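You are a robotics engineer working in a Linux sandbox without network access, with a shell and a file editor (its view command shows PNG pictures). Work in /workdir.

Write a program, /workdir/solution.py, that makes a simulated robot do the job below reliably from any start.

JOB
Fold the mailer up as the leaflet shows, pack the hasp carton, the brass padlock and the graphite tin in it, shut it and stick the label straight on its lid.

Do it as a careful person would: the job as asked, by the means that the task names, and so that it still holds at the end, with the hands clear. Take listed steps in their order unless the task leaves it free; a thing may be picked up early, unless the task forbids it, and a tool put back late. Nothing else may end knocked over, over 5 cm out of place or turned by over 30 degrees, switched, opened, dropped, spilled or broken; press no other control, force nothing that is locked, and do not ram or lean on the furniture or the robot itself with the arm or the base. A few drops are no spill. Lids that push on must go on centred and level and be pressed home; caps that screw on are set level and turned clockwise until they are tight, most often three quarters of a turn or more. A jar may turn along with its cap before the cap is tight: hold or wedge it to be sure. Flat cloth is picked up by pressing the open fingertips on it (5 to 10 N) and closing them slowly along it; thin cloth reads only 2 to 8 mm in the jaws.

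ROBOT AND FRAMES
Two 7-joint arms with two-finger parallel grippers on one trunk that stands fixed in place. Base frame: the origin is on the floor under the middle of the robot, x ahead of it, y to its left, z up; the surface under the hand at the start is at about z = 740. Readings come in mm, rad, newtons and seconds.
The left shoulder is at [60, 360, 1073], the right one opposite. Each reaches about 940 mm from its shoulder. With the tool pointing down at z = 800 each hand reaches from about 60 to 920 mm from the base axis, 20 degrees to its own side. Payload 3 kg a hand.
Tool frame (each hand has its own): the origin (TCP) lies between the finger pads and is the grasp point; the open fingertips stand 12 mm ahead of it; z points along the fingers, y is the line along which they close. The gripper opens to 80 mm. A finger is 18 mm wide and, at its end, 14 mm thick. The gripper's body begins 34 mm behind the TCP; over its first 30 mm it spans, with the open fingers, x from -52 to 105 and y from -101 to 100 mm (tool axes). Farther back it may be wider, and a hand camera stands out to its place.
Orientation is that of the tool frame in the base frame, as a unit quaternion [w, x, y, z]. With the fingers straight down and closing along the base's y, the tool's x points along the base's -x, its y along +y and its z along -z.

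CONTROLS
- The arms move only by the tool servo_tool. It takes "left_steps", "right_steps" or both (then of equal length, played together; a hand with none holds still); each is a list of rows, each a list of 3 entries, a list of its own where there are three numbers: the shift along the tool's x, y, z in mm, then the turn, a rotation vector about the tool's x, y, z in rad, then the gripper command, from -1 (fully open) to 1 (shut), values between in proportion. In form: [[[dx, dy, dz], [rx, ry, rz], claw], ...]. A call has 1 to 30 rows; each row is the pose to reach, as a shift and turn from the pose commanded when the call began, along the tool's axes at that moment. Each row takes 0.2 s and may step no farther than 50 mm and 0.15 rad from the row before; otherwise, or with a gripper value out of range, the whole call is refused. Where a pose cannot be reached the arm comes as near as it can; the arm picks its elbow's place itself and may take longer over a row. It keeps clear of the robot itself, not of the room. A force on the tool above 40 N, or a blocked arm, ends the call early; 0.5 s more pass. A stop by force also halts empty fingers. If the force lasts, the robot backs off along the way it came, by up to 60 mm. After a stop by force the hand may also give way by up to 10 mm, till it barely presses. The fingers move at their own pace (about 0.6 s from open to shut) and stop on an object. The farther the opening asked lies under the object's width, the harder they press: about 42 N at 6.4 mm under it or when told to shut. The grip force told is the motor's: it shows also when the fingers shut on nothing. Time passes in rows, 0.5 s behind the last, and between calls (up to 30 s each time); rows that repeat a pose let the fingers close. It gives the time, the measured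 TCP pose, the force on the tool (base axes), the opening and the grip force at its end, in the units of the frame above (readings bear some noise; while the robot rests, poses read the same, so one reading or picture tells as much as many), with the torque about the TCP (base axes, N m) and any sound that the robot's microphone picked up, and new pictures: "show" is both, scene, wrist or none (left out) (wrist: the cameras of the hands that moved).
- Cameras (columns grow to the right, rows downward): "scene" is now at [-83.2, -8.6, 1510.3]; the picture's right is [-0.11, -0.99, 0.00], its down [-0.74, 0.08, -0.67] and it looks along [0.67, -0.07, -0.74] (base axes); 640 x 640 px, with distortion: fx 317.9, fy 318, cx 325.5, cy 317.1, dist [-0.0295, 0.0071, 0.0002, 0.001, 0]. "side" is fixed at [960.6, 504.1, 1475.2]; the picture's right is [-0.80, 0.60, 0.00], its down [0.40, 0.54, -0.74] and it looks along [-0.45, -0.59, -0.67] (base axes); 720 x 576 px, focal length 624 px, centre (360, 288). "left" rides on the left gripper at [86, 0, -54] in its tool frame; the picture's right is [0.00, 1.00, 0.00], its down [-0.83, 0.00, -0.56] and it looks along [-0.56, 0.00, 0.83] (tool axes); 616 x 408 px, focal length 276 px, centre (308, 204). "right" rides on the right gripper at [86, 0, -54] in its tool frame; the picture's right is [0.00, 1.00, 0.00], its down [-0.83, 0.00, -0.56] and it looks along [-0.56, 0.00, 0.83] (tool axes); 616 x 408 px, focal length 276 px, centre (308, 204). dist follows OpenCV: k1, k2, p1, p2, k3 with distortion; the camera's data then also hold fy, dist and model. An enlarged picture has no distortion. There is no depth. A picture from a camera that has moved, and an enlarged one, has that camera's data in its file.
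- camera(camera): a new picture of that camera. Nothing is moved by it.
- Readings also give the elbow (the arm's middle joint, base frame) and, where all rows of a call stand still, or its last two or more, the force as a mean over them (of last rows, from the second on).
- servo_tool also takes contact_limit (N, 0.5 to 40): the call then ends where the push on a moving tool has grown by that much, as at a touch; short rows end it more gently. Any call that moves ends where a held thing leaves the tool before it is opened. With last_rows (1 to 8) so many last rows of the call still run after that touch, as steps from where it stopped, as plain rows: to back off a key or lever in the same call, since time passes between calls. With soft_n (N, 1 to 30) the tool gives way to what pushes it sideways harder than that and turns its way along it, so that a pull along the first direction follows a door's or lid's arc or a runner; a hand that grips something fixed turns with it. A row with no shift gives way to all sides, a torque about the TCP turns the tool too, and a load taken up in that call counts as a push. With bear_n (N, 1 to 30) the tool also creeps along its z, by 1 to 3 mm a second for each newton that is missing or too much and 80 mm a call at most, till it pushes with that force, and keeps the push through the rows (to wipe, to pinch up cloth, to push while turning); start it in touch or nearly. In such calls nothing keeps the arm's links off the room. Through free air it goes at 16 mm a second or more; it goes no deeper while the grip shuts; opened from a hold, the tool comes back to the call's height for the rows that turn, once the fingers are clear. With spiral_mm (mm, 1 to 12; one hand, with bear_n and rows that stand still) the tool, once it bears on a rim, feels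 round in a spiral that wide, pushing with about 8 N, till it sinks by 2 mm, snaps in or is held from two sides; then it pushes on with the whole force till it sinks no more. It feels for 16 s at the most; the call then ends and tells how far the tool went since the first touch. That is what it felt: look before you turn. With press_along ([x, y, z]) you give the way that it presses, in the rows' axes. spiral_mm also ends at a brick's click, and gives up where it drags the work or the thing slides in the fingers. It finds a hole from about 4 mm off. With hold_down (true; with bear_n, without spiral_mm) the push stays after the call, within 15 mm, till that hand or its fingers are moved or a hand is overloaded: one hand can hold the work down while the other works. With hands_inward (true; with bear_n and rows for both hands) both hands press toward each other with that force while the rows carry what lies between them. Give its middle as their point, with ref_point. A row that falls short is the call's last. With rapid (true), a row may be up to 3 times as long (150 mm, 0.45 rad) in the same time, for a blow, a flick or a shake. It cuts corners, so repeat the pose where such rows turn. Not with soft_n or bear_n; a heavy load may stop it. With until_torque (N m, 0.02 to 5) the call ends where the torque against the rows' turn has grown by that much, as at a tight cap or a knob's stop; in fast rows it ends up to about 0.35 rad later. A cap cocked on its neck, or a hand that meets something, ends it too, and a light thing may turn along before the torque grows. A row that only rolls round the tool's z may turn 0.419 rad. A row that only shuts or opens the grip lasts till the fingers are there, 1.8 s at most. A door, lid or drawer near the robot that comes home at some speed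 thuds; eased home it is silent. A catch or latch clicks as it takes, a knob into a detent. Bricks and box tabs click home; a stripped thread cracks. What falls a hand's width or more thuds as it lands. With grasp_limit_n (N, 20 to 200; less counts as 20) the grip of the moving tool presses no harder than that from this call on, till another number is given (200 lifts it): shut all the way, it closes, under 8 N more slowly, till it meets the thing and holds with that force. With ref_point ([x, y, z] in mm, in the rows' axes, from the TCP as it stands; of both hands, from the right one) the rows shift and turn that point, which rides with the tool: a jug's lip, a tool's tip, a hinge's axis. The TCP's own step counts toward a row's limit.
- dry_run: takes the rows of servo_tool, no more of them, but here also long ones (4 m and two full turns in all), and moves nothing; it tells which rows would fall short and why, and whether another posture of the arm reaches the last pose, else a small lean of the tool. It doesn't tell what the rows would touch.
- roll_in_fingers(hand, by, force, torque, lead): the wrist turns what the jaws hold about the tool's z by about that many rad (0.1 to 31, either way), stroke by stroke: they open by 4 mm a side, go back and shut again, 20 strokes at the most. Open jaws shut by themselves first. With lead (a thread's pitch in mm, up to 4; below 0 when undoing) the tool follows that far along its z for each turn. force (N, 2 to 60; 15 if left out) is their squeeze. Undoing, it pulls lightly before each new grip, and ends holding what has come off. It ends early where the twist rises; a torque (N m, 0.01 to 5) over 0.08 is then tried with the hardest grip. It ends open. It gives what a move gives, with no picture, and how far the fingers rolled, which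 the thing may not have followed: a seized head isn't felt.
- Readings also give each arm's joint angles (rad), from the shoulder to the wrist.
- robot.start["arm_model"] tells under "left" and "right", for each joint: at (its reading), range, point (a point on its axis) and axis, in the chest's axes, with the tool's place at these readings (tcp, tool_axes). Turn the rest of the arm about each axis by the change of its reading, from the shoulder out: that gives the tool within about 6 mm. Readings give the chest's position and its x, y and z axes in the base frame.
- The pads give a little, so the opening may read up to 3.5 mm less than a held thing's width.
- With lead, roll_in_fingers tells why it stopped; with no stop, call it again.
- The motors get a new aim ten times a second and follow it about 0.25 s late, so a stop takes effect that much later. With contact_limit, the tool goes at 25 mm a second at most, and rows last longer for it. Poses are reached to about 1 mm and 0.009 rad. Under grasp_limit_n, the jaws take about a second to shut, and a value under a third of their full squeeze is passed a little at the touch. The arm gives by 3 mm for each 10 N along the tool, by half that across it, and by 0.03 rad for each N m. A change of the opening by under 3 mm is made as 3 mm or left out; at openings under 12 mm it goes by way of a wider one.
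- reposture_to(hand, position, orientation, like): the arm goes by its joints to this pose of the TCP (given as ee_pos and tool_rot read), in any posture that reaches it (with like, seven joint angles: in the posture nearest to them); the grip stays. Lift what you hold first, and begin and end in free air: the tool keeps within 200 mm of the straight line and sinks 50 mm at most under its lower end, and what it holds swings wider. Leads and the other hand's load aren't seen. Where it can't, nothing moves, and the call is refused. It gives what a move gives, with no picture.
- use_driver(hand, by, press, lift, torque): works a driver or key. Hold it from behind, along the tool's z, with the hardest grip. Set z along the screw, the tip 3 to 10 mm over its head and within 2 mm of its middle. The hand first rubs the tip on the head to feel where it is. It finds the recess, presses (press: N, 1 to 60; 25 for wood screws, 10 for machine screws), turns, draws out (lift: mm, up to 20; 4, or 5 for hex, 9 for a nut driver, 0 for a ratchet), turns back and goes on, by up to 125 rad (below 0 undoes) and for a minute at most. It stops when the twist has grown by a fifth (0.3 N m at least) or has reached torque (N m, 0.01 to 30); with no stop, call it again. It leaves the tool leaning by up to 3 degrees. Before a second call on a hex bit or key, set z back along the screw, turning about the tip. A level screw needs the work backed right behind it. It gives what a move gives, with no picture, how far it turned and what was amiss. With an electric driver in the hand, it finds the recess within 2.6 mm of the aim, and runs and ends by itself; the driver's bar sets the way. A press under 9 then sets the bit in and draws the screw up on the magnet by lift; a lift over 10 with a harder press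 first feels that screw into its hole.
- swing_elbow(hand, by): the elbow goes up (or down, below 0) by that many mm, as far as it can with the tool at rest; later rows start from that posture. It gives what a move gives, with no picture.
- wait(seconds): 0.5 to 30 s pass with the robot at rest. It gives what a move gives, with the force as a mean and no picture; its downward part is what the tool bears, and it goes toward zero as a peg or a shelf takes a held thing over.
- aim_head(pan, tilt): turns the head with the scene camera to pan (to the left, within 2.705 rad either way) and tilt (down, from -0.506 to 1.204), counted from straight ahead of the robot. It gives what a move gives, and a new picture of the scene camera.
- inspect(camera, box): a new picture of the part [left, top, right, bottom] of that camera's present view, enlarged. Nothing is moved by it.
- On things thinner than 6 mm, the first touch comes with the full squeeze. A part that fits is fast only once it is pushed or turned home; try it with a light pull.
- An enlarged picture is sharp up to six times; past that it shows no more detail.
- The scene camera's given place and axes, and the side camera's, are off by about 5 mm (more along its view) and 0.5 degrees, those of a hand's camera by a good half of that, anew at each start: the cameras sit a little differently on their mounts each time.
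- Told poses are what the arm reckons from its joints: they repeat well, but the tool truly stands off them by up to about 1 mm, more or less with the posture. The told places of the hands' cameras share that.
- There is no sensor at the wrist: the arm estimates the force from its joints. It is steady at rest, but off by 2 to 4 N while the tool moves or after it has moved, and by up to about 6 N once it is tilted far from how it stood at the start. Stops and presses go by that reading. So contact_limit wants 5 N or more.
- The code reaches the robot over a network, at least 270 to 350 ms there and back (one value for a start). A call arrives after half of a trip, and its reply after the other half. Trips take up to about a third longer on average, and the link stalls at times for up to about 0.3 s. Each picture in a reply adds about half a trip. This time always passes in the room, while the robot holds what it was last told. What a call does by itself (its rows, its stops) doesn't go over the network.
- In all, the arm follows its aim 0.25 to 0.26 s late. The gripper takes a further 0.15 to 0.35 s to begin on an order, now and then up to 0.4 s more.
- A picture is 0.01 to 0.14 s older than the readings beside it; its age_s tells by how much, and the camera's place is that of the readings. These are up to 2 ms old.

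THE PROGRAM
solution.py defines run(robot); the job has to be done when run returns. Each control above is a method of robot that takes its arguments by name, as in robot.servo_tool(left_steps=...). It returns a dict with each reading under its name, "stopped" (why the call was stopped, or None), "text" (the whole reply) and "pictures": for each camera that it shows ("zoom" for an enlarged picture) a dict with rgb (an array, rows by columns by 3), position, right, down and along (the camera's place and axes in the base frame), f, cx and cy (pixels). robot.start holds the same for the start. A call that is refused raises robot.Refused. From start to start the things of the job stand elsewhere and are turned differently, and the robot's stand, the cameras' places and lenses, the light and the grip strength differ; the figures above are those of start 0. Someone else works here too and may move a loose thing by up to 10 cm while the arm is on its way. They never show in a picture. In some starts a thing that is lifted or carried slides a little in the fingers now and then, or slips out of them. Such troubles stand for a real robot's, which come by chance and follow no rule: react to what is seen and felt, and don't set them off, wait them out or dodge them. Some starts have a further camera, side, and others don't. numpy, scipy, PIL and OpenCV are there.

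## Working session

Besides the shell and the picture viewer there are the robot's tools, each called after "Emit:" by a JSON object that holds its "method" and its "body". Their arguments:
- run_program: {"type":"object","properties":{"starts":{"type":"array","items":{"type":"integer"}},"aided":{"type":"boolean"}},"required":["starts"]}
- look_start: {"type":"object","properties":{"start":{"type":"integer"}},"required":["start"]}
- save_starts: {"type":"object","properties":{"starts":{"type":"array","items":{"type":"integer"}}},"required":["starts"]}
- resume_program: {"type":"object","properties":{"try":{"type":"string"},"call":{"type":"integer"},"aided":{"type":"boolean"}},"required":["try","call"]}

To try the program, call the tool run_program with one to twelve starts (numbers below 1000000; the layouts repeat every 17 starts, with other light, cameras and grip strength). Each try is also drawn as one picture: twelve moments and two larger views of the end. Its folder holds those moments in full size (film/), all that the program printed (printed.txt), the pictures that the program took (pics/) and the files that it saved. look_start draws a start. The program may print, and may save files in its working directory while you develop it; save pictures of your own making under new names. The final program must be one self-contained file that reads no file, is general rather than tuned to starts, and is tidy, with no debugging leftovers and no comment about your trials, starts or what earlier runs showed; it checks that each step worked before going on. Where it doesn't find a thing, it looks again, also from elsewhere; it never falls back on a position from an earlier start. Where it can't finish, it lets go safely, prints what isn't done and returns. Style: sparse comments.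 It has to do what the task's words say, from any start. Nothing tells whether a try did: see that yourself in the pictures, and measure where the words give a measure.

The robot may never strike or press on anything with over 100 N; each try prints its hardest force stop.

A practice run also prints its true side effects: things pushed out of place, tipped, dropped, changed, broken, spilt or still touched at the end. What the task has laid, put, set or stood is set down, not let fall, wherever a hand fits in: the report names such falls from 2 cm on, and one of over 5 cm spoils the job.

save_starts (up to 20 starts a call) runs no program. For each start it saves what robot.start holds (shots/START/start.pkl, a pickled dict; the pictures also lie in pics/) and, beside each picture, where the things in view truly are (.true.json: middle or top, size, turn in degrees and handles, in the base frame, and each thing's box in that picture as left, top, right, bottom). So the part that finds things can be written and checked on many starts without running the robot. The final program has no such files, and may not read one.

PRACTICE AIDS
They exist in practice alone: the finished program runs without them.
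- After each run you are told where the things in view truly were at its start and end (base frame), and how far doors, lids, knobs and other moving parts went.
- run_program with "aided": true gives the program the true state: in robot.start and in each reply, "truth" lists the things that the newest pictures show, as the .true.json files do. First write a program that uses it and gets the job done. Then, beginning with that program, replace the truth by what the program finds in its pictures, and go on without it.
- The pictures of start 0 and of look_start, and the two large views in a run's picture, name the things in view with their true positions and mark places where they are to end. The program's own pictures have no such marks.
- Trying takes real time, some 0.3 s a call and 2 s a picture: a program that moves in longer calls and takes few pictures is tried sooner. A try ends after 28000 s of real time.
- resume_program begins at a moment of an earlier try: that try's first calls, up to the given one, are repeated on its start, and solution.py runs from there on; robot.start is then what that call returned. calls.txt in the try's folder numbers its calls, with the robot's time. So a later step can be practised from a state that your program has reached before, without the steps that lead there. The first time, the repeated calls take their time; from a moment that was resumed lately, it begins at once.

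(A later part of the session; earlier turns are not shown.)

Emit:
{"method": "run_program", "body": {"starts": [304,305,312,302], "aided": true}}

```text
start 304: the program ran to its end; ended at 1138 s after 749 calls; force stops 1, the hardest at 40 N; side effects: none; picture: runs/093_start304/film.png
truly, at the start (base frame, mm): mailer middle [500.0, -25.0, 741.0], turned -100.0 degrees; hasp carton middle [569.0, 250.0, 757.0], turned 79.0 degrees; mailer inside top [504.0, -26.0, 743.0], turned -100.0 degrees; brass padlock middle [637.0, 233.0, 757.0], turned 160.0 degrees; graphite tin middle [499.0, 267.0, 757.0], turned 76.0 degrees; label middle [470.0, -381.0, 816.0], turned -125.0 degrees; order board middle [569.0, 250.0, 744.0], turned 76.0 degrees; mailer right lid wing middle [649.0, -157.0, 741.0], turned to 0.0 degrees (shut 90.0, open 0.0); mailer right back ear middle [562.0, -153.0, 741.0], turned to 0.0 degrees (shut 90.0, open 0.0); mailer left inner wall middle [534.0, 159.0, 741.0], turned to 0.0 degrees (shut 90.0, open 0.0); mailer left wall top middle [528.0, 127.0, 741.0], turned to 0.0 degrees (shut 90.0, open 0.0); mailer right inner wall middle [466.0, -208.0, 741.0], turned to 0.0 degrees (shut 90.0, open 0.0); mailer right wall top middle [472.0, -177.0, 741.0], turned to 0.0 degrees (shut 90.0, open 0.0); mailer right outer wall middle [478.0, -145.0, 741.0], turned to -0.0 degrees (shut 90.0, open 0.0); label feeder middle [518.0, -414.0, 777.0], turned -125.0 degrees; mailer lid middle [667.0, -56.0, 741.0], turned to -0.0 degrees (shut 90.0, open 0.0)
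truly, at the end (base frame, mm): mailer middle [489.0, -73.0, 741.0], turned -90.0 degrees; hasp carton middle [569.0, 250.0, 757.0], turned 79.0 degrees; mailer inside top [493.0, -73.0, 743.0], turned -90.0 degrees; brass padlock middle [637.0, 233.0, 757.0], turned 160.0 degrees; graphite tin middle [499.0, 267.0, 757.0], turned 76.0 degrees; label middle [470.0, -381.0, 816.0], turned -125.0 degrees; label feeder middle [518.0, -414.0, 777.0], turned -125.0 degrees; order board middle [569.0, 250.0, 744.0], turned 76.0 degrees; mailer right lid wing middle [601.0, -176.0, 839.0], turned to 0.3 degrees (shut 90.0, open 0.0); mailer left lid wing middle [601.0, 31.0, 840.0], turned to 1.0 degrees (shut 90.0, open 0.0); mailer right inner wall middle [490.0, -259.0, 749.0], turned to 1.3 degrees (shut 90.0, open 0.0); mailer left inner wall middle [489.0, 113.0, 749.0], turned to 1.3 degrees (shut 90.0, open 0.0); mailer right wall top middle [490.0, -228.0, 743.0], turned to 10.3 degrees (shut 90.0, open 0.0); mailer left wall top middle [489.0, 82.0, 743.0], turned to 9.4 degrees (shut 90.0, open 0.0); mailer right front ear middle [426.0, -188.0, 768.0], turned to -1.1 degrees (shut 90.0, open 0.0); mailer right back ear middle [555.0, -188.0, 768.0], turned to 1.4 degrees (shut 90.0, open 0.0)
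truly, parts that move: mailer right lid wing turns from 90 (shut) to 0 (open) degrees: 0 at the start, 0 to 0.3 on the way, 0.3 at the end; mailer right back ear turns from 90 (shut) to 0 (open) degrees: 0 at the start, -1.1 to 1.5 on the way, 1.4 at the end; mailer left inner wall turns from 90 (shut) to 0 (open) degrees: 0 at the start, 0 to 7.3 on the way, 1.3 at the end; mailer left wall top turns from 90 (shut) to 0 (open) degrees: 0 at the start, 0 to 22.7 on the way, 9.4 at the end; mailer right inner wall turns from 90 (shut) to 0 (open) degrees: 0 at the start, 0 to 4.8 on the way, 1.3 at the end; mailer right wall top turns from 90 (shut) to 0 (open) degrees: 0 at the start, 0 to 23.4 on the way, 10.3 at the end; mailer right outer wall turns from 90 (shut) to 0 (open) degrees: -0 at the start, -0 to 2.5 on the way, 0.6 at the end; mailer lid turns from 90 (shut) to 0 (open) degrees: -0 at the start, -39.1 to 0.4 on the way, -19 at the end

start 305: the program ran to its end; ended at 1168 s after 741 calls; force stops 0; side effects: none; picture: runs/093_start305/film.png
truly, at the start (base frame, mm): mailer middle [541.0, -78.0, 741.0], turned -81.0 degrees; hasp carton middle [680.0, 253.0, 757.0], turned -69.0 degrees; mailer inside top [545.0, -78.0, 743.0], turned -81.0 degrees; brass padlock middle [613.0, 232.0, 757.0], turned 12.0 degrees; graphite tin middle [749.0, 275.0, 757.0], turned -72.0 degrees; label middle [675.0, -374.0, 816.0], turned -122.0 degrees; mailer right front ear middle [475.0, -204.0, 741.0], turned to -0.0 degrees (shut 90.0, open 0.0); mailer right outer wall middle [559.0, -199.0, 741.0], turned to -0.0 degrees (shut 90.0, open 0.0); mailer right wall top middle [564.0, -231.0, 741.0], turned to 0.0 degrees (shut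 90.0, open 0.0); mailer right inner wall middle [569.0, -263.0, 741.0], turned to 0.0 degrees (shut 90.0, open 0.0); order board middle [680.0, 253.0, 744.0], turned -72.0 degrees; mailer front wall middle [456.0, -91.0, 741.0], turned to 0.0 degrees (shut 90.0, open 0.0); mailer right back ear middle [641.0, -179.0, 741.0], turned to 0.0 degrees (shut 90.0, open 0.0); mailer left inner wall middle [513.0, 106.0, 741.0], turned to 0.0 degrees (shut 90.0, open 0.0); mailer back wall middle [625.0, -65.0, 741.0], turned to -0.0 degrees (shut 90.0, open 0.0); mailer left wall top middle [518.0, 75.0, 741.0], turned to 0.0 degrees (shut 90.0, open 0.0)
truly, at the end (base frame, mm): mailer middle [521.0, -86.0, 741.0], turned -90.0 degrees; hasp carton middle [680.0, 253.0, 757.0], turned -69.0 degrees; mailer inside top [525.0, -86.0, 743.0], turned -90.0 degrees; brass padlock middle [613.0, 232.0, 757.0], turned 12.0 degrees; graphite tin middle [749.0, 275.0, 757.0], turned -72.0 degrees; label middle [675.0, -374.0, 816.0], turned -122.0 degrees; mailer right lid wing middle [635.0, -189.0, 839.0], turned to 0.4 degrees (shut 90.0, open 0.0); mailer left lid wing middle [634.0, 18.0, 839.0], turned to 1.1 degrees (shut 90.0, open 0.0); mailer right inner wall middle [521.0, -272.0, 749.0], turned to 1.3 degrees (shut 90.0, open 0.0); mailer left inner wall middle [521.0, 100.0, 748.0], turned to 1.2 degrees (shut 90.0, open 0.0); label feeder middle [725.0, -405.0, 777.0], turned -122.0 degrees; order board middle [680.0, 253.0, 744.0], turned -72.0 degrees; mailer right wall top middle [521.0, -241.0, 743.0], turned to 9.7 degrees (shut 90.0, open 0.0); mailer left wall top middle [521.0, 69.0, 743.0], turned to 8.3 degrees (shut 90.0, open 0.0); mailer right back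 ear middle [587.0, -201.0, 768.0], turned to 1.4 degrees (shut 90.0, open 0.0); mailer right front ear middle [460.0, -201.0, 769.0], turned to -1.1 degrees (shut 90.0, open 0.0)
truly, parts that move: mailer right front ear turns from 90 (shut) to 0 (open) degrees: -0 at the start, -3.3 to -0 on the way, -1.1 at the end; mailer right outer wall turns from 90 (shut) to 0 (open) degrees: -0 at the start, -0 to 2.5 on the way, 0.7 at the end; mailer right wall top turns from 90 (shut) to 0 (open) degrees: 0 at the start, 0 to 22.3 on the way, 9.7 at the end; mailer right inner wall turns from 90 (shut) to 0 (open) degrees: 0 at the start, 0 to 4.6 on the way, 1.3 at the end; mailer front wall turns from 90 (shut) to 0 (open) degrees: 0 at the start, 0 to 136.2 on the way, 79.9 at the end; mailer right back ear turns from 90 (shut) to 0 (open) degrees: 0 at the start, -1 to 1.5 on the way, 1.4 at the end; mailer left inner wall turns from 90 (shut) to 0 (open) degrees: 0 at the start, 0 to 7.5 on the way, 1.2 at the end; mailer back wall turns from 90 (shut) to 0 (open) degrees: -0 at the start, -1 to 138.5 on the way, 68.7 at the end

start 312: the program ran to its end; ended at 1242 s after 801 calls; force stops 2, the hardest at 40 N; side effects: none; picture: runs/093_start312/film.png
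truly, at the start (base frame, mm): mailer middle [514.0, -155.0, 741.0], turned -68.0 degrees; hasp carton middle [624.0, 150.0, 757.0], turned -93.0 degrees; mailer inside top [517.0, -153.0, 743.0], turned -68.0 degrees; brass padlock middle [555.0, 159.0, 757.0], turned -12.0 degrees; graphite tin middle [696.0, 142.0, 757.0], turned -96.0 degrees; label middle [523.0, -520.0, 816.0], turned -101.0 degrees; order board middle [624.0, 150.0, 744.0], turned -96.0 degrees; mailer left inner wall middle [445.0, 18.0, 741.0], turned to 0.0 degrees (shut 90.0, open 0.0); mailer right front ear middle [478.0, -293.0, 741.0], turned to -0.0 degrees (shut 90.0, open 0.0); mailer left back ear middle [549.0, -17.0, 741.0], turned to 0.0 degrees (shut 90.0, open 0.0); mailer left wall top middle [456.0, -11.0, 741.0], turned to 0.0 degrees (shut 90.0, open 0.0); mailer right outer wall middle [559.0, -269.0, 741.0], turned to -0.0 degrees (shut 90.0, open 0.0); mailer right wall top middle [571.0, -299.0, 741.0], turned to 0.0 degrees (shut 90.0, open 0.0); mailer left lid wing middle [634.0, 4.0, 741.0], turned to 0.0 degrees (shut 90.0, open 0.0); mailer left outer wall middle [468.0, -41.0, 741.0], turned to -0.0 degrees (shut 90.0, open 0.0); mailer right inner wall middle [583.0, -328.0, 741.0], turned to 0.0 degrees (shut 90.0, open 0.0)
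truly, at the end (base frame, mm): mailer middle [483.0, -155.0, 741.0], turned -90.0 degrees; hasp carton middle [624.0, 150.0, 757.0], turned -93.0 degrees; mailer inside top [487.0, -155.0, 743.0], turned -90.0 degrees; brass padlock middle [555.0, 159.0, 757.0], turned -12.0 degrees; graphite tin middle [696.0, 142.0, 757.0], turned -96.0 degrees; label middle [523.0, -520.0, 816.0], turned -101.0 degrees; label feeder middle [580.0, -531.0, 777.0], turned -101.0 degrees; mailer left lid wing middle [596.0, -51.0, 839.0], turned to 1.2 degrees (shut 90.0, open 0.0); mailer right lid wing middle [596.0, -258.0, 839.0], turned to 0.3 degrees (shut 90.0, open 0.0); mailer left inner wall middle [483.0, 32.0, 746.0], turned to 1.2 degrees (shut 90.0, open 0.0); mailer right inner wall middle [483.0, -341.0, 748.0], turned to 1.2 degrees (shut 90.0, open 0.0); order board middle [624.0, 150.0, 744.0], turned -96.0 degrees; mailer left wall top middle [483.0, 0.0, 742.0], turned to 6.8 degrees (shut 90.0, open 0.0); mailer right wall top middle [483.0, -309.0, 742.0], turned to 8.7 degrees (shut 90.0, open 0.0); mailer left front ear middle [421.0, -40.0, 769.0], turned to -0.4 degrees (shut 90.0, open 0.0); mailer left back ear middle [549.0, -40.0, 767.0], turned to 1.2 degrees (shut 90.0, open 0.0)
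truly, parts that move: mailer left inner wall turns from 90 (shut) to 0 (open) degrees: 0 at the start, 0 to 9.4 on the way, 1.2 at the end; mailer right front ear turns from 90 (shut) to 0 (open) degrees: -0 at the start, -2.3 to -0 on the way, -0.2 at the end; mailer left back ear turns from 90 (shut) to 0 (open) degrees: 0 at the start, -3.8 to 1.2 on the way, 1.2 at the end; mailer left wall top turns from 90 (shut) to 0 (open) degrees: 0 at the start, 0 to 20.2 on the way, 6.8 at the end; mailer right outer wall turns from 90 (shut) to 0 (open) degrees: -0 at the start, -0 to 2.5 on the way, 0.3 at the end; mailer right wall top turns from 90 (shut) to 0 (open) degrees: 0 at the start, 0 to 21.4 on the way, 8.7 at the end; mailer left lid wing turns from 90 (shut) to 0 (open) degrees: 0 at the start, 0 to 2.9 on the way, 1.2 at the end; mailer left outer wall turns from 90 (shut) to 0 (open) degrees: -0 at the start, -0 to 2.5 on the way, 0.7 at the end

start 302: the program ran to its end; ended at 1143 s after 743 calls; force stops 0; side effects: none; picture: runs/093_start302/film.png
truly, at the start (base frame, mm): mailer middle [498.0, -19.0, 741.0], turned -78.0 degrees; hasp carton middle [589.0, 318.0, 757.0], turned -94.0 degrees; mailer inside top [502.0, -18.0, 743.0], turned -78.0 degrees; brass padlock middle [520.0, 328.0, 757.0], turned -13.0 degrees; graphite tin middle [660.0, 310.0, 757.0], turned -97.0 degrees; label middle [620.0, -217.0, 816.0], turned -124.0 degrees; label feeder middle [668.0, -250.0, 777.0], turned -124.0 degrees; mailer right inner wall middle [538.0, -202.0, 741.0], turned to 0.0 degrees (shut 90.0, open 0.0); mailer right wall top middle [531.0, -170.0, 741.0], turned to 0.0 degrees (shut 90.0, open 0.0); mailer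 right back ear middle [604.0, -113.0, 741.0], turned to 0.0 degrees (shut 90.0, open 0.0); mailer right outer wall middle [524.0, -139.0, 741.0], turned to -0.0 degrees (shut 90.0, open 0.0); order board middle [589.0, 318.0, 744.0], turned -97.0 degrees; mailer right lid wing middle [686.0, -84.0, 741.0], turned to 0.0 degrees (shut 90.0, open 0.0); mailer right front ear middle [440.0, -149.0, 741.0], turned to -0.0 degrees (shut 90.0, open 0.0); mailer left inner wall middle [458.0, 163.0, 741.0], turned to 0.0 degrees (shut 90.0, open 0.0); mailer back wall middle [581.0, -1.0, 741.0], turned to -0.0 degrees (shut 90.0, open 0.0)
truly, at the end (base frame, mm): mailer middle [490.0, -3.0, 741.0], turned -90.0 degrees; hasp carton middle [589.0, 318.0, 757.0], turned -94.0 degrees; mailer inside top [494.0, -3.0, 743.0], turned -90.0 degrees; brass padlock middle [520.0, 328.0, 757.0], turned -13.0 degrees; graphite tin middle [660.0, 310.0, 757.0], turned -97.0 degrees; label middle [620.0, -217.0, 816.0], turned -124.0 degrees; order board middle [589.0, 318.0, 744.0], turned -97.0 degrees; mailer right lid wing middle [602.0, -107.0, 839.0], turned to -1.2 degrees (shut 90.0, open 0.0); mailer left lid wing middle [602.0, 100.0, 840.0], turned to 1.1 degrees (shut 90.0, open 0.0); mailer right inner wall middle [489.0, -189.0, 748.0], turned to 1.3 degrees (shut 90.0, open 0.0); mailer left inner wall middle [491.0, 183.0, 747.0], turned to 1.2 degrees (shut 90.0, open 0.0); label feeder middle [668.0, -250.0, 777.0], turned -124.0 degrees; mailer right wall top middle [489.0, -158.0, 743.0], turned to 7.9 degrees (shut 90.0, open 0.0); mailer left wall top middle [491.0, 152.0, 742.0], turned to 7.7 degrees (shut 90.0, open 0.0); mailer right front ear middle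 [427.0, -118.0, 768.0], turned to -1.2 degrees (shut 90.0, open 0.0); mailer right back ear middle [555.0, -118.0, 768.0], turned to 1.4 degrees (shut 90.0, open 0.0)
truly, parts that move: mailer right inner wall turns from 90 (shut) to 0 (open) degrees: 0 at the start, 0 to 7.3 on the way, 1.3 at the end; mailer right wall top turns from 90 (shut) to 0 (open) degrees: 0 at the start, 0 to 20.6 on the way, 7.9 at the end; mailer right back ear turns from 90 (shut) to 0 (open) degrees: 0 at the start, -1 to 1.5 on the way, 1.4 at the end; mailer right outer wall turns from 90 (shut) to 0 (open) degrees: -0 at the start, -0 to 2.4 on the way, 0.8 at the end; mailer right lid wing turns from 90 (shut) to 0 (open) degrees: 0 at the start, -1.3 to 0 on the way, -1.2 at the end; mailer right front ear turns from 90 (shut) to 0 (open) degrees: -0 at the start, -2.7 to -0 on the way, -1.2 at the end; mailer left inner wall turns from 90 (shut) to 0 (open) degrees: 0 at the start, 0 to 9.1 on the way, 1.2 at the end; mailer back wall turns from 90 (shut) to 0 (open) degrees: -0 at the start, -1.2 to 139.7 on the way, 69.9 at the end
```

```bash
cd /workdir; ls runs | tail -1; cat runs/093_start{304,305,312,302}/log.txt | grep 'REL\|TROUBLE\|CRASH\|passed its' | sed -E 's/REL w [0-9.]+//' | cut -c1-90 | sort | uniq -c
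```

```text
093_start312
      1   ![215] t355 serv  F 2 1 w 50.5 2.9 stopped in row 6 (right hand): the force on the tool 
      1   ![309] t507 serv release:1057<let_go:1047 F 2 1 w 49.6 21.4 stopped in row 4 (right hand
      1   ![381] t613 serv let_go:1046 F 2 1 w 50.0 2.6 stopped in row 13 (right hand): the force 
      4  calls 17 moved 0 then 0
      1  calls 18 moved 0 then 0
     53  calls 9 moved 0 then 0
     13  calls 9 moved 4 then 0
      8  calls 9 moved 8 then 0
      1 TROUBLE stopped in row 6 (right hand): the force on the tool passed its limit at 40 N (the
```

```bash
cd /workdir; ./build; awk 'length>120' final.py | wc -l; python3 -m py_compile final.py && cp final.py solution.py; rm -rf src_093; cp -r src src_093; md5sum solution.py
```

```text
0
bfe6acc6117265ed3c1c14cbb2668d9f  solution.py
```

Emit:
{"method": "run_program", "body": {"starts": [324,325,326,327,328,329,330,331,332,333,335,337]}}

```text
start 324: the program ran to its end; ended at 981 s after 510 calls; force stops 0; side effects: none; picture: runs/094_start324/film.png
truly, at the start (base frame, mm): mailer middle [511.0, 39.0, 741.0], turned -67.0 degrees; hasp carton middle [586.0, 331.0, 757.0], turned -91.0 degrees; mailer inside top [515.0, 41.0, 743.0], turned -67.0 degrees; brass padlock middle [516.0, 336.0, 757.0], turned -10.0 degrees; graphite tin middle [658.0, 326.0, 757.0], turned -94.0 degrees; label middle [607.0, -278.0, 816.0], turned -83.0 degrees; mailer right wall top middle [573.0, -103.0, 741.0], turned to 0.0 degrees (shut 90.0, open 0.0); mailer right inner wall middle [585.0, -132.0, 741.0], turned to 0.0 degrees (shut 90.0, open 0.0); mailer right outer wall middle [560.0, -73.0, 741.0], turned to -0.0 degrees (shut 90.0, open 0.0); mailer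 right back ear middle [634.0, -33.0, 741.0], turned to 0.0 degrees (shut 90.0, open 0.0); order board middle [586.0, 331.0, 744.0], turned -94.0 degrees; mailer right front ear middle [480.0, -99.0, 741.0], turned to -0.0 degrees (shut 90.0, open 0.0); label feeder middle [664.0, -271.0, 777.0], turned -83.0 degrees; mailer right lid wing middle [709.0, 12.0, 741.0], turned to 0.0 degrees (shut 90.0, open 0.0); mailer back wall middle [590.0, 73.0, 741.0], turned to -0.0 degrees (shut 90.0, open 0.0); mailer front wall middle [433.0, 6.0, 741.0], turned to 0.0 degrees (shut 90.0, open 0.0)
truly, at the end (base frame, mm): mailer middle [503.0, -32.0, 741.0], turned -90.0 degrees; hasp carton middle [503.0, -81.0, 751.0], turned -2.0 degrees; mailer inside top [507.0, -32.0, 743.0], turned -90.0 degrees; brass padlock middle [493.0, 15.0, 751.0], turned 90.0 degrees; graphite tin middle [507.0, -35.0, 751.0], turned -94.0 degrees; label middle [503.0, -53.0, 799.0], turned -88.0 degrees; order board middle [586.0, 331.0, 744.0], turned -94.0 degrees; label feeder middle [664.0, -270.0, 777.0], turned -83.0 degrees; mailer right wall top middle [502.0, -122.0, 800.0], turned to 90.0 degrees (shut 90.0, open 0.0); mailer left wall top middle [503.0, 58.0, 800.0], turned to 88.6 degrees (shut 90.0, open 0.0); mailer right outer wall middle [502.0, -125.0, 771.0], turned to 89.5 degrees (shut 90.0, open 0.0); mailer left outer wall middle [504.0, 62.0, 771.0], turned to 89.5 degrees (shut 90.0, open 0.0); mailer right lid wing middle [503.0, -114.0, 776.0], turned to 88.9 degrees (shut 90.0, open 0.0); mailer left lid wing middle [504.0, 51.0, 776.0], turned to 88.9 degrees (shut 90.0, open 0.0); mailer right inner wall middle [502.0, -118.0, 771.0], turned to 89.3 degrees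 (shut 90.0, open 0.0); mailer right front ear middle [470.0, -122.0, 769.0], turned to 89.5 degrees (shut 90.0, open 0.0)
truly, parts that move: mailer right wall top turns from 90 (shut) to 0 (open) degrees: 0 at the start, 0 to 98.4 on the way, 90 at the end; mailer right inner wall turns from 90 (shut) to 0 (open) degrees: 0 at the start, 0 to 100.1 on the way, 89.3 at the end; mailer right outer wall turns from 90 (shut) to 0 (open) degrees: -0 at the start, -0 to 90.5 on the way, 89.5 at the end; mailer right back ear turns from 90 (shut) to 0 (open) degrees: 0 at the start, -1 to 144.9 on the way, 89.5 at the end; mailer right front ear turns from 90 (shut) to 0 (open) degrees: -0 at the start, -2.2 to 146.3 on the way, 89.5 at the end; mailer right lid wing turns from 90 (shut) to 0 (open) degrees: 0 at the start, 0 to 154.2 on the way, 88.9 at the end; mailer back wall turns from 90 (shut) to 0 (open) degrees: -0 at the start, -0.2 to 138.9 on the way, 90.9 at the end; mailer front wall turns from 90 (shut) to 0 (open) degrees: 0 at the start, 0 to 135.5 on the way, 89.4 at the end
The mailer is folded, packed, shut and labelled.

start 325: the program ran to its end; ended at 1049 s after 595 calls; force stops 0; side effects: none; picture: runs/094_start325/film.png
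truly, at the start (base frame, mm): mailer middle [496.0, -60.0, 741.0], turned -76.0 degrees; hasp carton middle [592.0, 235.0, 757.0], turned 83.0 degrees; mailer inside top [500.0, -59.0, 743.0], turned -76.0 degrees; brass padlock middle [661.0, 222.0, 757.0], turned 164.0 degrees; graphite tin middle [521.0, 247.0, 757.0], turned 80.0 degrees; label middle [518.0, -470.0, 816.0], turned -71.0 degrees; mailer right wall top middle [534.0, -211.0, 741.0], turned to 0.0 degrees (shut 90.0, open 0.0); mailer right inner wall middle [542.0, -241.0, 741.0], turned to 0.0 degrees (shut 90.0, open 0.0); mailer right outer wall middle [526.0, -179.0, 741.0], turned to -0.0 degrees (shut 90.0, open 0.0); mailer right front ear middle [443.0, -192.0, 741.0], turned to -0.0 degrees (shut 90.0, open 0.0); mailer right back ear middle [606.0, -151.0, 741.0], turned to 0.0 degrees (shut 90.0, open 0.0); order board middle [592.0, 235.0, 744.0], turned 80.0 degrees; mailer front wall middle [414.0, -81.0, 741.0], turned to 0.0 degrees (shut 90.0, open 0.0); mailer back wall middle [579.0, -40.0, 741.0], turned to -0.0 degrees (shut 90.0, open 0.0); label feeder middle [573.0, -451.0, 777.0], turned -71.0 degrees; mailer right lid wing middle [687.0, -119.0, 741.0], turned to 0.0 degrees (shut 90.0, open 0.0)
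truly, at the end (base frame, mm): mailer middle [487.0, -79.0, 741.0], turned -91.0 degrees; hasp carton middle [484.0, -127.0, 751.0], turned 179.0 degrees; mailer inside top [491.0, -79.0, 743.0], turned -91.0 degrees; brass padlock middle [493.0, -32.0, 751.0], turned -92.0 degrees; graphite tin middle [491.0, -81.0, 751.0], turned 79.0 degrees; label middle [487.0, -100.0, 799.0], turned -90.0 degrees; label feeder middle [572.0, -450.0, 777.0], turned -71.0 degrees; order board middle [592.0, 235.0, 744.0], turned 80.0 degrees; mailer right wall top middle [486.0, -169.0, 800.0], turned to 88.7 degrees (shut 90.0, open 0.0); mailer left wall top middle [489.0, 11.0, 800.0], turned to 87.9 degrees (shut 90.0, open 0.0); mailer right outer wall middle [486.0, -173.0, 771.0], turned to 89.5 degrees (shut 90.0, open 0.0); mailer left outer wall middle [489.0, 15.0, 771.0], turned to 89.5 degrees (shut 90.0, open 0.0); mailer right lid wing middle [487.0, -161.0, 776.0], turned to 88.9 degrees (shut 90.0, open 0.0); mailer right inner wall middle [486.0, -165.0, 771.0], turned to 90.5 degrees (shut 90.0, open 0.0); mailer right back ear middle [517.0, -170.0, 769.0], turned to 89.5 degrees (shut 90.0, open 0.0); mailer right front ear middle [454.0, -169.0, 769.0], turned to 89.5 degrees (shut 90.0, open 0.0)
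truly, parts that move: mailer right wall top turns from 90 (shut) to 0 (open) degrees: 0 at the start, 0 to 98.5 on the way, 88.7 at the end; mailer right inner wall turns from 90 (shut) to 0 (open) degrees: 0 at the start, 0 to 105.2 on the way, 90.5 at the end; mailer right outer wall turns from 90 (shut) to 0 (open) degrees: -0 at the start, -0 to 90.5 on the way, 89.5 at the end; mailer right front ear turns from 90 (shut) to 0 (open) degrees: -0 at the start, -4.6 to 144 on the way, 89.5 at the end; mailer right back ear turns from 90 (shut) to 0 (open) degrees: 0 at the start, -1 to 145 on the way, 89.5 at the end; mailer front wall turns from 90 (shut) to 0 (open) degrees: 0 at the start, 0 to 137 on the way, 89.4 at the end; mailer back wall turns from 90 (shut) to 0 (open) degrees: -0 at the start, -1 to 138.5 on the way, 90.9 at the end; mailer right lid wing turns from 90 (shut) to 0 (open) degrees: 0 at the start, 0 to 151.3 on the way, 88.9 at the end
the brass padlock slipped from the fingers
The mailer is folded, packed, shut and labelled.

start 326: the program ran to its end; ended at 953 s after 510 calls; force stops 0; side effects: none; picture: runs/094_start326/film.png
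truly, at the start (base frame, mm): mailer middle [504.0, -64.0, 741.0], turned -89.0 degrees; hasp carton middle [578.0, 211.0, 757.0], turned -99.0 degrees; mailer inside top [508.0, -64.0, 743.0], turned -89.0 degrees; brass padlock middle [510.0, 227.0, 757.0], turned -18.0 degrees; graphite tin middle [648.0, 196.0, 757.0], turned -102.0 degrees; label middle [571.0, -422.0, 816.0], turned -58.0 degrees; mailer right back ear middle [591.0, -177.0, 741.0], turned to 0.0 degrees (shut 90.0, open 0.0); mailer right lid wing middle [677.0, -163.0, 741.0], turned to 0.0 degrees (shut 90.0, open 0.0); mailer right wall top middle [508.0, -219.0, 741.0], turned to 0.0 degrees (shut 90.0, open 0.0); mailer right outer wall middle [507.0, -187.0, 741.0], turned to -0.0 degrees (shut 90.0, open 0.0); mailer right inner wall middle [509.0, -251.0, 741.0], turned to 0.0 degrees (shut 90.0, open 0.0); label feeder middle [620.0, -391.0, 777.0], turned -58.0 degrees; mailer back wall middle [590.0, -62.0, 741.0], turned to -0.0 degrees (shut 90.0, open 0.0); mailer lid middle [674.0, -60.0, 741.0], turned to -0.0 degrees (shut 90.0, open 0.0); mailer left inner wall middle [500.0, 122.0, 741.0], turned to 0.0 degrees (shut 90.0, open 0.0); mailer left wall top middle [501.0, 91.0, 741.0], turned to 0.0 degrees (shut 90.0, open 0.0)
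truly, at the end (base frame, mm): mailer middle [500.0, -103.0, 741.0], turned -92.0 degrees; hasp carton middle [497.0, -150.0, 751.0], turned -3.0 degrees; mailer inside top [504.0, -103.0, 743.0], turned -92.0 degrees; brass padlock middle [494.0, -54.0, 751.0], turned 89.0 degrees; graphite tin middle [502.0, -105.0, 751.0], turned -104.0 degrees; label middle [501.0, -123.0, 799.0], turned -90.0 degrees; label feeder middle [620.0, -391.0, 777.0], turned -58.0 degrees; order board middle [578.0, 211.0, 744.0], turned -102.0 degrees; mailer left wall top middle [503.0, -12.0, 800.0], turned to 88.1 degrees (shut 90.0, open 0.0); mailer right wall top middle [498.0, -193.0, 800.0], turned to 90.1 degrees (shut 90.0, open 0.0); mailer left outer wall middle [503.0, -9.0, 771.0], turned to 89.5 degrees (shut 90.0, open 0.0); mailer right outer wall middle [498.0, -196.0, 771.0], turned to 89.5 degrees (shut 90.0, open 0.0); mailer left lid wing middle [503.0, -20.0, 776.0], turned to 88.9 degrees (shut 90.0, open 0.0); mailer right lid wing middle [498.0, -185.0, 776.0], turned to 88.9 degrees (shut 90.0, open 0.0); mailer left front ear middle [471.0, -12.0, 769.0], turned to 89.5 degrees (shut 90.0, open 0.0); mailer left inner wall middle [503.0, -16.0, 771.0], turned to 91.2 degrees (shut 90.0, open 0.0)
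truly, parts that move: mailer right back ear turns from 90 (shut) to 0 (open) degrees: 0 at the start, -1.1 to 145.5 on the way, 89.5 at the end; mailer right lid wing turns from 90 (shut) to 0 (open) degrees: 0 at the start, 0 to 153 on the way, 88.9 at the end; mailer right wall top turns from 90 (shut) to 0 (open) degrees: 0 at the start, 0 to 99.3 on the way, 90.1 at the end; mailer right outer wall turns from 90 (shut) to 0 (open) degrees: -0 at the start, -0 to 90.4 on the way, 89.5 at the end; mailer right inner wall turns from 90 (shut) to 0 (open) degrees: 0 at the start, 0 to 99.2 on the way, 89.2 at the end; mailer back wall turns from 90 (shut) to 0 (open) degrees: -0 at the start, -0.1 to 137.1 on the way, 90.9 at the end; mailer lid turns from 90 (shut) to 0 (open) degrees: -0 at the start, -56.6 to 91.5 on the way, 91.5 at the end; mailer left inner wall turns from 90 (shut) to 0 (open) degrees: 0 at the start, 0 to 110.3 on the way, 91.2 at the end
The mailer is folded, packed, shut and labelled.

start 327: the program ran to its end; ended at 948 s after 513 calls; force stops 0; side effects: none; picture: runs/094_start327/film.png
truly, at the start (base frame, mm): mailer middle [526.0, -49.0, 741.0], turned -117.0 degrees; hasp carton middle [583.0, 289.0, 757.0], turned -86.0 degrees; mailer inside top [529.0, -51.0, 743.0], turned -117.0 degrees; brass padlock middle [513.0, 289.0, 757.0], turned -5.0 degrees; graphite tin middle [655.0, 290.0, 757.0], turned -89.0 degrees; label middle [567.0, -361.0, 816.0], turned -115.0 degrees; order board middle [583.0, 289.0, 744.0], turned -89.0 degrees; label feeder middle [619.0, -386.0, 777.0], turned -115.0 degrees; mailer right lid wing middle [631.0, -218.0, 741.0], turned to 0.0 degrees (shut 90.0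, open 0.0); mailer right back ear middle [549.0, -189.0, 741.0], turned to 0.0 degrees (shut 90.0, open 0.0); mailer left inner wall middle [611.0, 117.0, 741.0], turned to 0.0 degrees (shut 90.0, open 0.0); mailer right wall top middle [455.0, -187.0, 741.0], turned to 0.0 degrees (shut 90.0, open 0.0); mailer right outer wall middle [470.0, -158.0, 741.0], turned to -0.0 degrees (shut 90.0, open 0.0); mailer right inner wall middle [441.0, -215.0, 741.0], turned to 0.0 degrees (shut 90.0, open 0.0); mailer lid middle [677.0, -126.0, 741.0], turned to -0.0 degrees (shut 90.0, open 0.0); mailer back wall middle [602.0, -88.0, 741.0], turned to -0.0 degrees (shut 90.0, open 0.0)
truly, at the end (base frame, mm): mailer middle [492.0, -68.0, 741.0], turned -91.0 degrees; hasp carton middle [487.0, -116.0, 751.0], turned 0.0 degrees; mailer inside top [496.0, -69.0, 743.0], turned -91.0 degrees; brass padlock middle [481.0, -22.0, 751.0], turned 90.0 degrees; graphite tin middle [495.0, -71.0, 751.0], turned -90.0 degrees; label middle [494.0, -89.0, 799.0], turned -90.0 degrees; label feeder middle [619.0, -385.0, 777.0], turned -115.0 degrees; order board middle [583.0, 289.0, 744.0], turned -89.0 degrees; mailer right wall top middle [491.0, -159.0, 800.0], turned to 88.8 degrees (shut 90.0, open 0.0); mailer left wall top middle [493.0, 22.0, 800.0], turned to 89.8 degrees (shut 90.0, open 0.0); mailer right outer wall middle [491.0, -162.0, 771.0], turned to 89.5 degrees (shut 90.0, open 0.0); mailer left outer wall middle [493.0, 25.0, 771.0], turned to 89.5 degrees (shut 90.0, open 0.0); mailer right lid wing middle [492.0, -151.0, 776.0], turned to 88.9 degrees (shut 90.0, open 0.0); mailer left lid wing middle [494.0, 14.0, 776.0], turned to 88.9 degrees (shut 90.0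, open 0.0); mailer right inner wall middle [491.0, -155.0, 771.0], turned to 90.5 degrees (shut 90.0, open 0.0); mailer left front ear middle [461.0, 22.0, 769.0], turned to 89.5 degrees (shut 90.0, open 0.0)
truly, parts that move: mailer right lid wing turns from 90 (shut) to 0 (open) degrees: 0 at the start, 0 to 153.7 on the way, 88.9 at the end; mailer right back ear turns from 90 (shut) to 0 (open) degrees: 0 at the start, -0.9 to 146.5 on the way, 89.5 at the end; mailer left inner wall turns from 90 (shut) to 0 (open) degrees: 0 at the start, 0 to 100.5 on the way, 89.5 at the end; mailer right wall top turns from 90 (shut) to 0 (open) degrees: 0 at the start, 0 to 98.4 on the way, 88.8 at the end; mailer right outer wall turns from 90 (shut) to 0 (open) degrees: -0 at the start, -0 to 90.4 on the way, 89.5 at the end; mailer right inner wall turns from 90 (shut) to 0 (open) degrees: 0 at the start, 0 to 110.3 on the way, 90.5 at the end; mailer lid turns from 90 (shut) to 0 (open) degrees: -0 at the start, -55 to 91.5 on the way, 91.5 at the end; mailer back wall turns from 90 (shut) to 0 (open) degrees: -0 at the start, -0.1 to 138.6 on the way, 90.9 at the end
The mailer is folded, packed, shut and labelled.

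start 328: the program ran to its end; ended at 932 s after 516 calls; force stops 0; side effects: none; picture: runs/094_start328/film.png
truly, at the start (base frame, mm): mailer middle [451.0, -32.0, 741.0], turned -87.0 degrees; hasp carton middle [542.0, 285.0, 757.0], turned -86.0 degrees; mailer inside top [455.0, -32.0, 743.0], turned -87.0 degrees; brass padlock middle [472.0, 286.0, 757.0], turned -5.0 degrees; graphite tin middle [614.0, 286.0, 757.0], turned -89.0 degrees; label middle [507.0, -338.0, 816.0], turned -109.0 degrees; order board middle [542.0, 285.0, 744.0], turned -89.0 degrees; mailer right back ear middle [542.0, -142.0, 741.0], turned to 0.0 degrees (shut 90.0, open 0.0); mailer right outer wall middle [459.0, -155.0, 741.0], turned to -0.0 degrees (shut 90.0, open 0.0); mailer right wall top middle [461.0, -187.0, 741.0], turned to 0.0 degrees (shut 90.0, open 0.0); mailer right inner wall middle [463.0, -219.0, 741.0], turned to 0.0 degrees (shut 90.0, open 0.0); mailer right lid wing middle [628.0, -125.0, 741.0], turned to 0.0 degrees (shut 90.0, open 0.0); mailer left inner wall middle [440.0, 154.0, 741.0], turned to 0.0 degrees (shut 90.0, open 0.0); mailer back wall middle [537.0, -27.0, 741.0], turned to -0.0 degrees (shut 90.0, open 0.0); mailer right front ear middle [374.0, -152.0, 741.0], turned to -0.0 degrees (shut 90.0, open 0.0); label feeder middle [562.0, -356.0, 777.0], turned -109.0 degrees
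truly, at the end (base frame, mm): mailer middle [464.0, -44.0, 741.0], turned -91.0 degrees; hasp carton middle [462.0, -92.0, 751.0], turned -1.0 degrees; mailer inside top [468.0, -44.0, 743.0], turned -91.0 degrees; brass padlock middle [455.0, 3.0, 751.0], turned 91.0 degrees; graphite tin middle [467.0, -47.0, 751.0], turned -90.0 degrees; label middle [465.0, -64.0, 799.0], turned -89.0 degrees; label feeder middle [562.0, -356.0, 777.0], turned -109.0 degrees; order board middle [542.0, 285.0, 744.0], turned -89.0 degrees; mailer left wall top middle [465.0, 46.0, 800.0], turned to 90.0 degrees (shut 90.0, open 0.0); mailer right wall top middle [463.0, -134.0, 800.0], turned to 89.8 degrees (shut 90.0, open 0.0); mailer left outer wall middle [465.0, 49.0, 771.0], turned to 89.5 degrees (shut 90.0, open 0.0); mailer right outer wall middle [463.0, -138.0, 771.0], turned to 89.5 degrees (shut 90.0, open 0.0); mailer left lid wing middle [466.0, 38.0, 776.0], turned to 88.9 degrees (shut 90.0, open 0.0); mailer right lid wing middle [464.0, -126.0, 776.0], turned to 88.9 degrees (shut 90.0, open 0.0); mailer left front ear middle [433.0, 46.0, 769.0], turned to 89.5 degrees (shut 90.0, open 0.0); mailer left inner wall middle [465.0, 42.0, 771.0], turned to 89.3 degrees (shut 90.0, open 0.0)
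truly, parts that move: mailer right back ear turns from 90 (shut) to 0 (open) degrees: 0 at the start, -1 to 143.8 on the way, 89.5 at the end; mailer right outer wall turns from 90 (shut) to 0 (open) degrees: -0 at the start, -0 to 90.4 on the way, 89.5 at the end; mailer right wall top turns from 90 (shut) to 0 (open) degrees: 0 at the start, 0 to 98.7 on the way, 89.8 at the end; mailer right inner wall turns from 90 (shut) to 0 (open) degrees: 0 at the start, 0 to 103.4 on the way, 89.5 at the end; mailer right lid wing turns from 90 (shut) to 0 (open) degrees: 0 at the start, 0 to 152.3 on the way, 88.9 at the end; mailer left inner wall turns from 90 (shut) to 0 (open) degrees: 0 at the start, 0 to 105.2 on the way, 89.3 at the end; mailer back wall turns from 90 (shut) to 0 (open) degrees: -0 at the start, -0.2 to 138.4 on the way, 90.9 at the end; mailer right front ear turns from 90 (shut) to 0 (open) degrees: -0 at the start, -1.7 to 145.6 on the way, 89.5 at the end
The mailer is folded, packed, shut and labelled.

start 329: the program ran to its end; ended at 1013 s after 547 calls; force stops 1, the hardest at 40 N; side effects: none; picture: runs/094_start329/film.png
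truly, at the start (base frame, mm): mailer middle [514.0, -155.0, 741.0], turned -68.0 degrees; hasp carton middle [624.0, 150.0, 757.0], turned -93.0 degrees; mailer inside top [517.0, -153.0, 743.0], turned -68.0 degrees; brass padlock middle [555.0, 159.0, 757.0], turned -12.0 degrees; graphite tin middle [696.0, 142.0, 757.0], turned -96.0 degrees; label middle [523.0, -520.0, 816.0], turned -101.0 degrees; order board middle [624.0, 150.0, 744.0], turned -96.0 degrees; mailer right front ear middle [478.0, -293.0, 741.0], turned to -0.0 degrees (shut 90.0, open 0.0); mailer right wall top middle [571.0, -299.0, 741.0], turned to 0.0 degrees (shut 90.0, open 0.0); mailer right inner wall middle [583.0, -328.0, 741.0], turned to 0.0 degrees (shut 90.0, open 0.0); mailer right outer wall middle [559.0, -269.0, 741.0], turned to -0.0 degrees (shut 90.0, open 0.0); mailer right back ear middle [634.0, -231.0, 741.0], turned to 0.0 degrees (shut 90.0, open 0.0); mailer front wall middle [434.0, -186.0, 741.0], turned to 0.0 degrees (shut 90.0, open 0.0); label feeder middle [580.0, -531.0, 777.0], turned -101.0 degrees; mailer left lid wing middle [634.0, 4.0, 741.0], turned to 0.0 degrees (shut 90.0, open 0.0); mailer back wall middle [593.0, -123.0, 741.0], turned to -0.0 degrees (shut 90.0, open 0.0)
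truly, at the end (base frame, mm): mailer middle [483.0, -104.0, 741.0], turned -92.0 degrees; hasp carton middle [484.0, -150.0, 751.0], turned -2.0 degrees; mailer inside top [487.0, -104.0, 743.0], turned -92.0 degrees; brass padlock middle [477.0, -58.0, 751.0], turned 91.0 degrees; graphite tin middle [490.0, -106.0, 751.0], turned -98.0 degrees; label middle [483.0, -124.0, 799.0], turned -91.0 degrees; label feeder middle [580.0, -531.0, 777.0], turned -101.0 degrees; mailer right wall top middle [481.0, -194.0, 800.0], turned to 88.5 degrees (shut 90.0, open 0.0); mailer left wall top middle [486.0, -13.0, 800.0], turned to 87.7 degrees (shut 90.0, open 0.0); order board middle [624.0, 150.0, 744.0], turned -96.0 degrees; mailer right outer wall middle [481.0, -197.0, 771.0], turned to 89.5 degrees (shut 90.0, open 0.0); mailer left outer wall middle [486.0, -10.0, 771.0], turned to 89.5 degrees (shut 90.0, open 0.0); mailer right lid wing middle [482.0, -186.0, 776.0], turned to 88.9 degrees (shut 90.0, open 0.0); mailer right back ear middle [512.0, -195.0, 769.0], turned to 89.5 degrees (shut 90.0, open 0.0); mailer right inner wall middle [481.0, -190.0, 771.0], turned to 90.7 degrees (shut 90.0, open 0.0); mailer left lid wing middle [487.0, -21.0, 776.0], turned to 88.9 degrees (shut 90.0, open 0.0)
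truly, parts that move: mailer right front ear turns from 90 (shut) to 0 (open) degrees: -0 at the start, -3.3 to 144.9 on the way, 89.5 at the end; mailer right wall top turns from 90 (shut) to 0 (open) degrees: 0 at the start, 0 to 98.9 on the way, 88.5 at the end; mailer right inner wall turns from 90 (shut) to 0 (open) degrees: 0 at the start, 0 to 111 on the way, 90.7 at the end; mailer right outer wall turns from 90 (shut) to 0 (open) degrees: -0 at the start, -0 to 90.4 on the way, 89.5 at the end; mailer right back ear turns from 90 (shut) to 0 (open) degrees: 0 at the start, -1 to 145.3 on the way, 89.5 at the end; mailer front wall turns from 90 (shut) to 0 (open) degrees: 0 at the start, 0 to 136.2 on the way, 89.4 at the end; mailer left lid wing turns from 90 (shut) to 0 (open) degrees: 0 at the start, 0 to 152.2 on the way, 88.9 at the end; mailer back wall turns from 90 (shut) to 0 (open) degrees: -0 at the start, -0.2 to 138.2 on the way, 90.9 at the end
The mailer is folded, packed, shut and labelled.

start 330: the program ran to its end; ended at 968 s after 521 calls; force stops 1, the hardest at 40 N; side effects: none; picture: runs/094_start330/film.png
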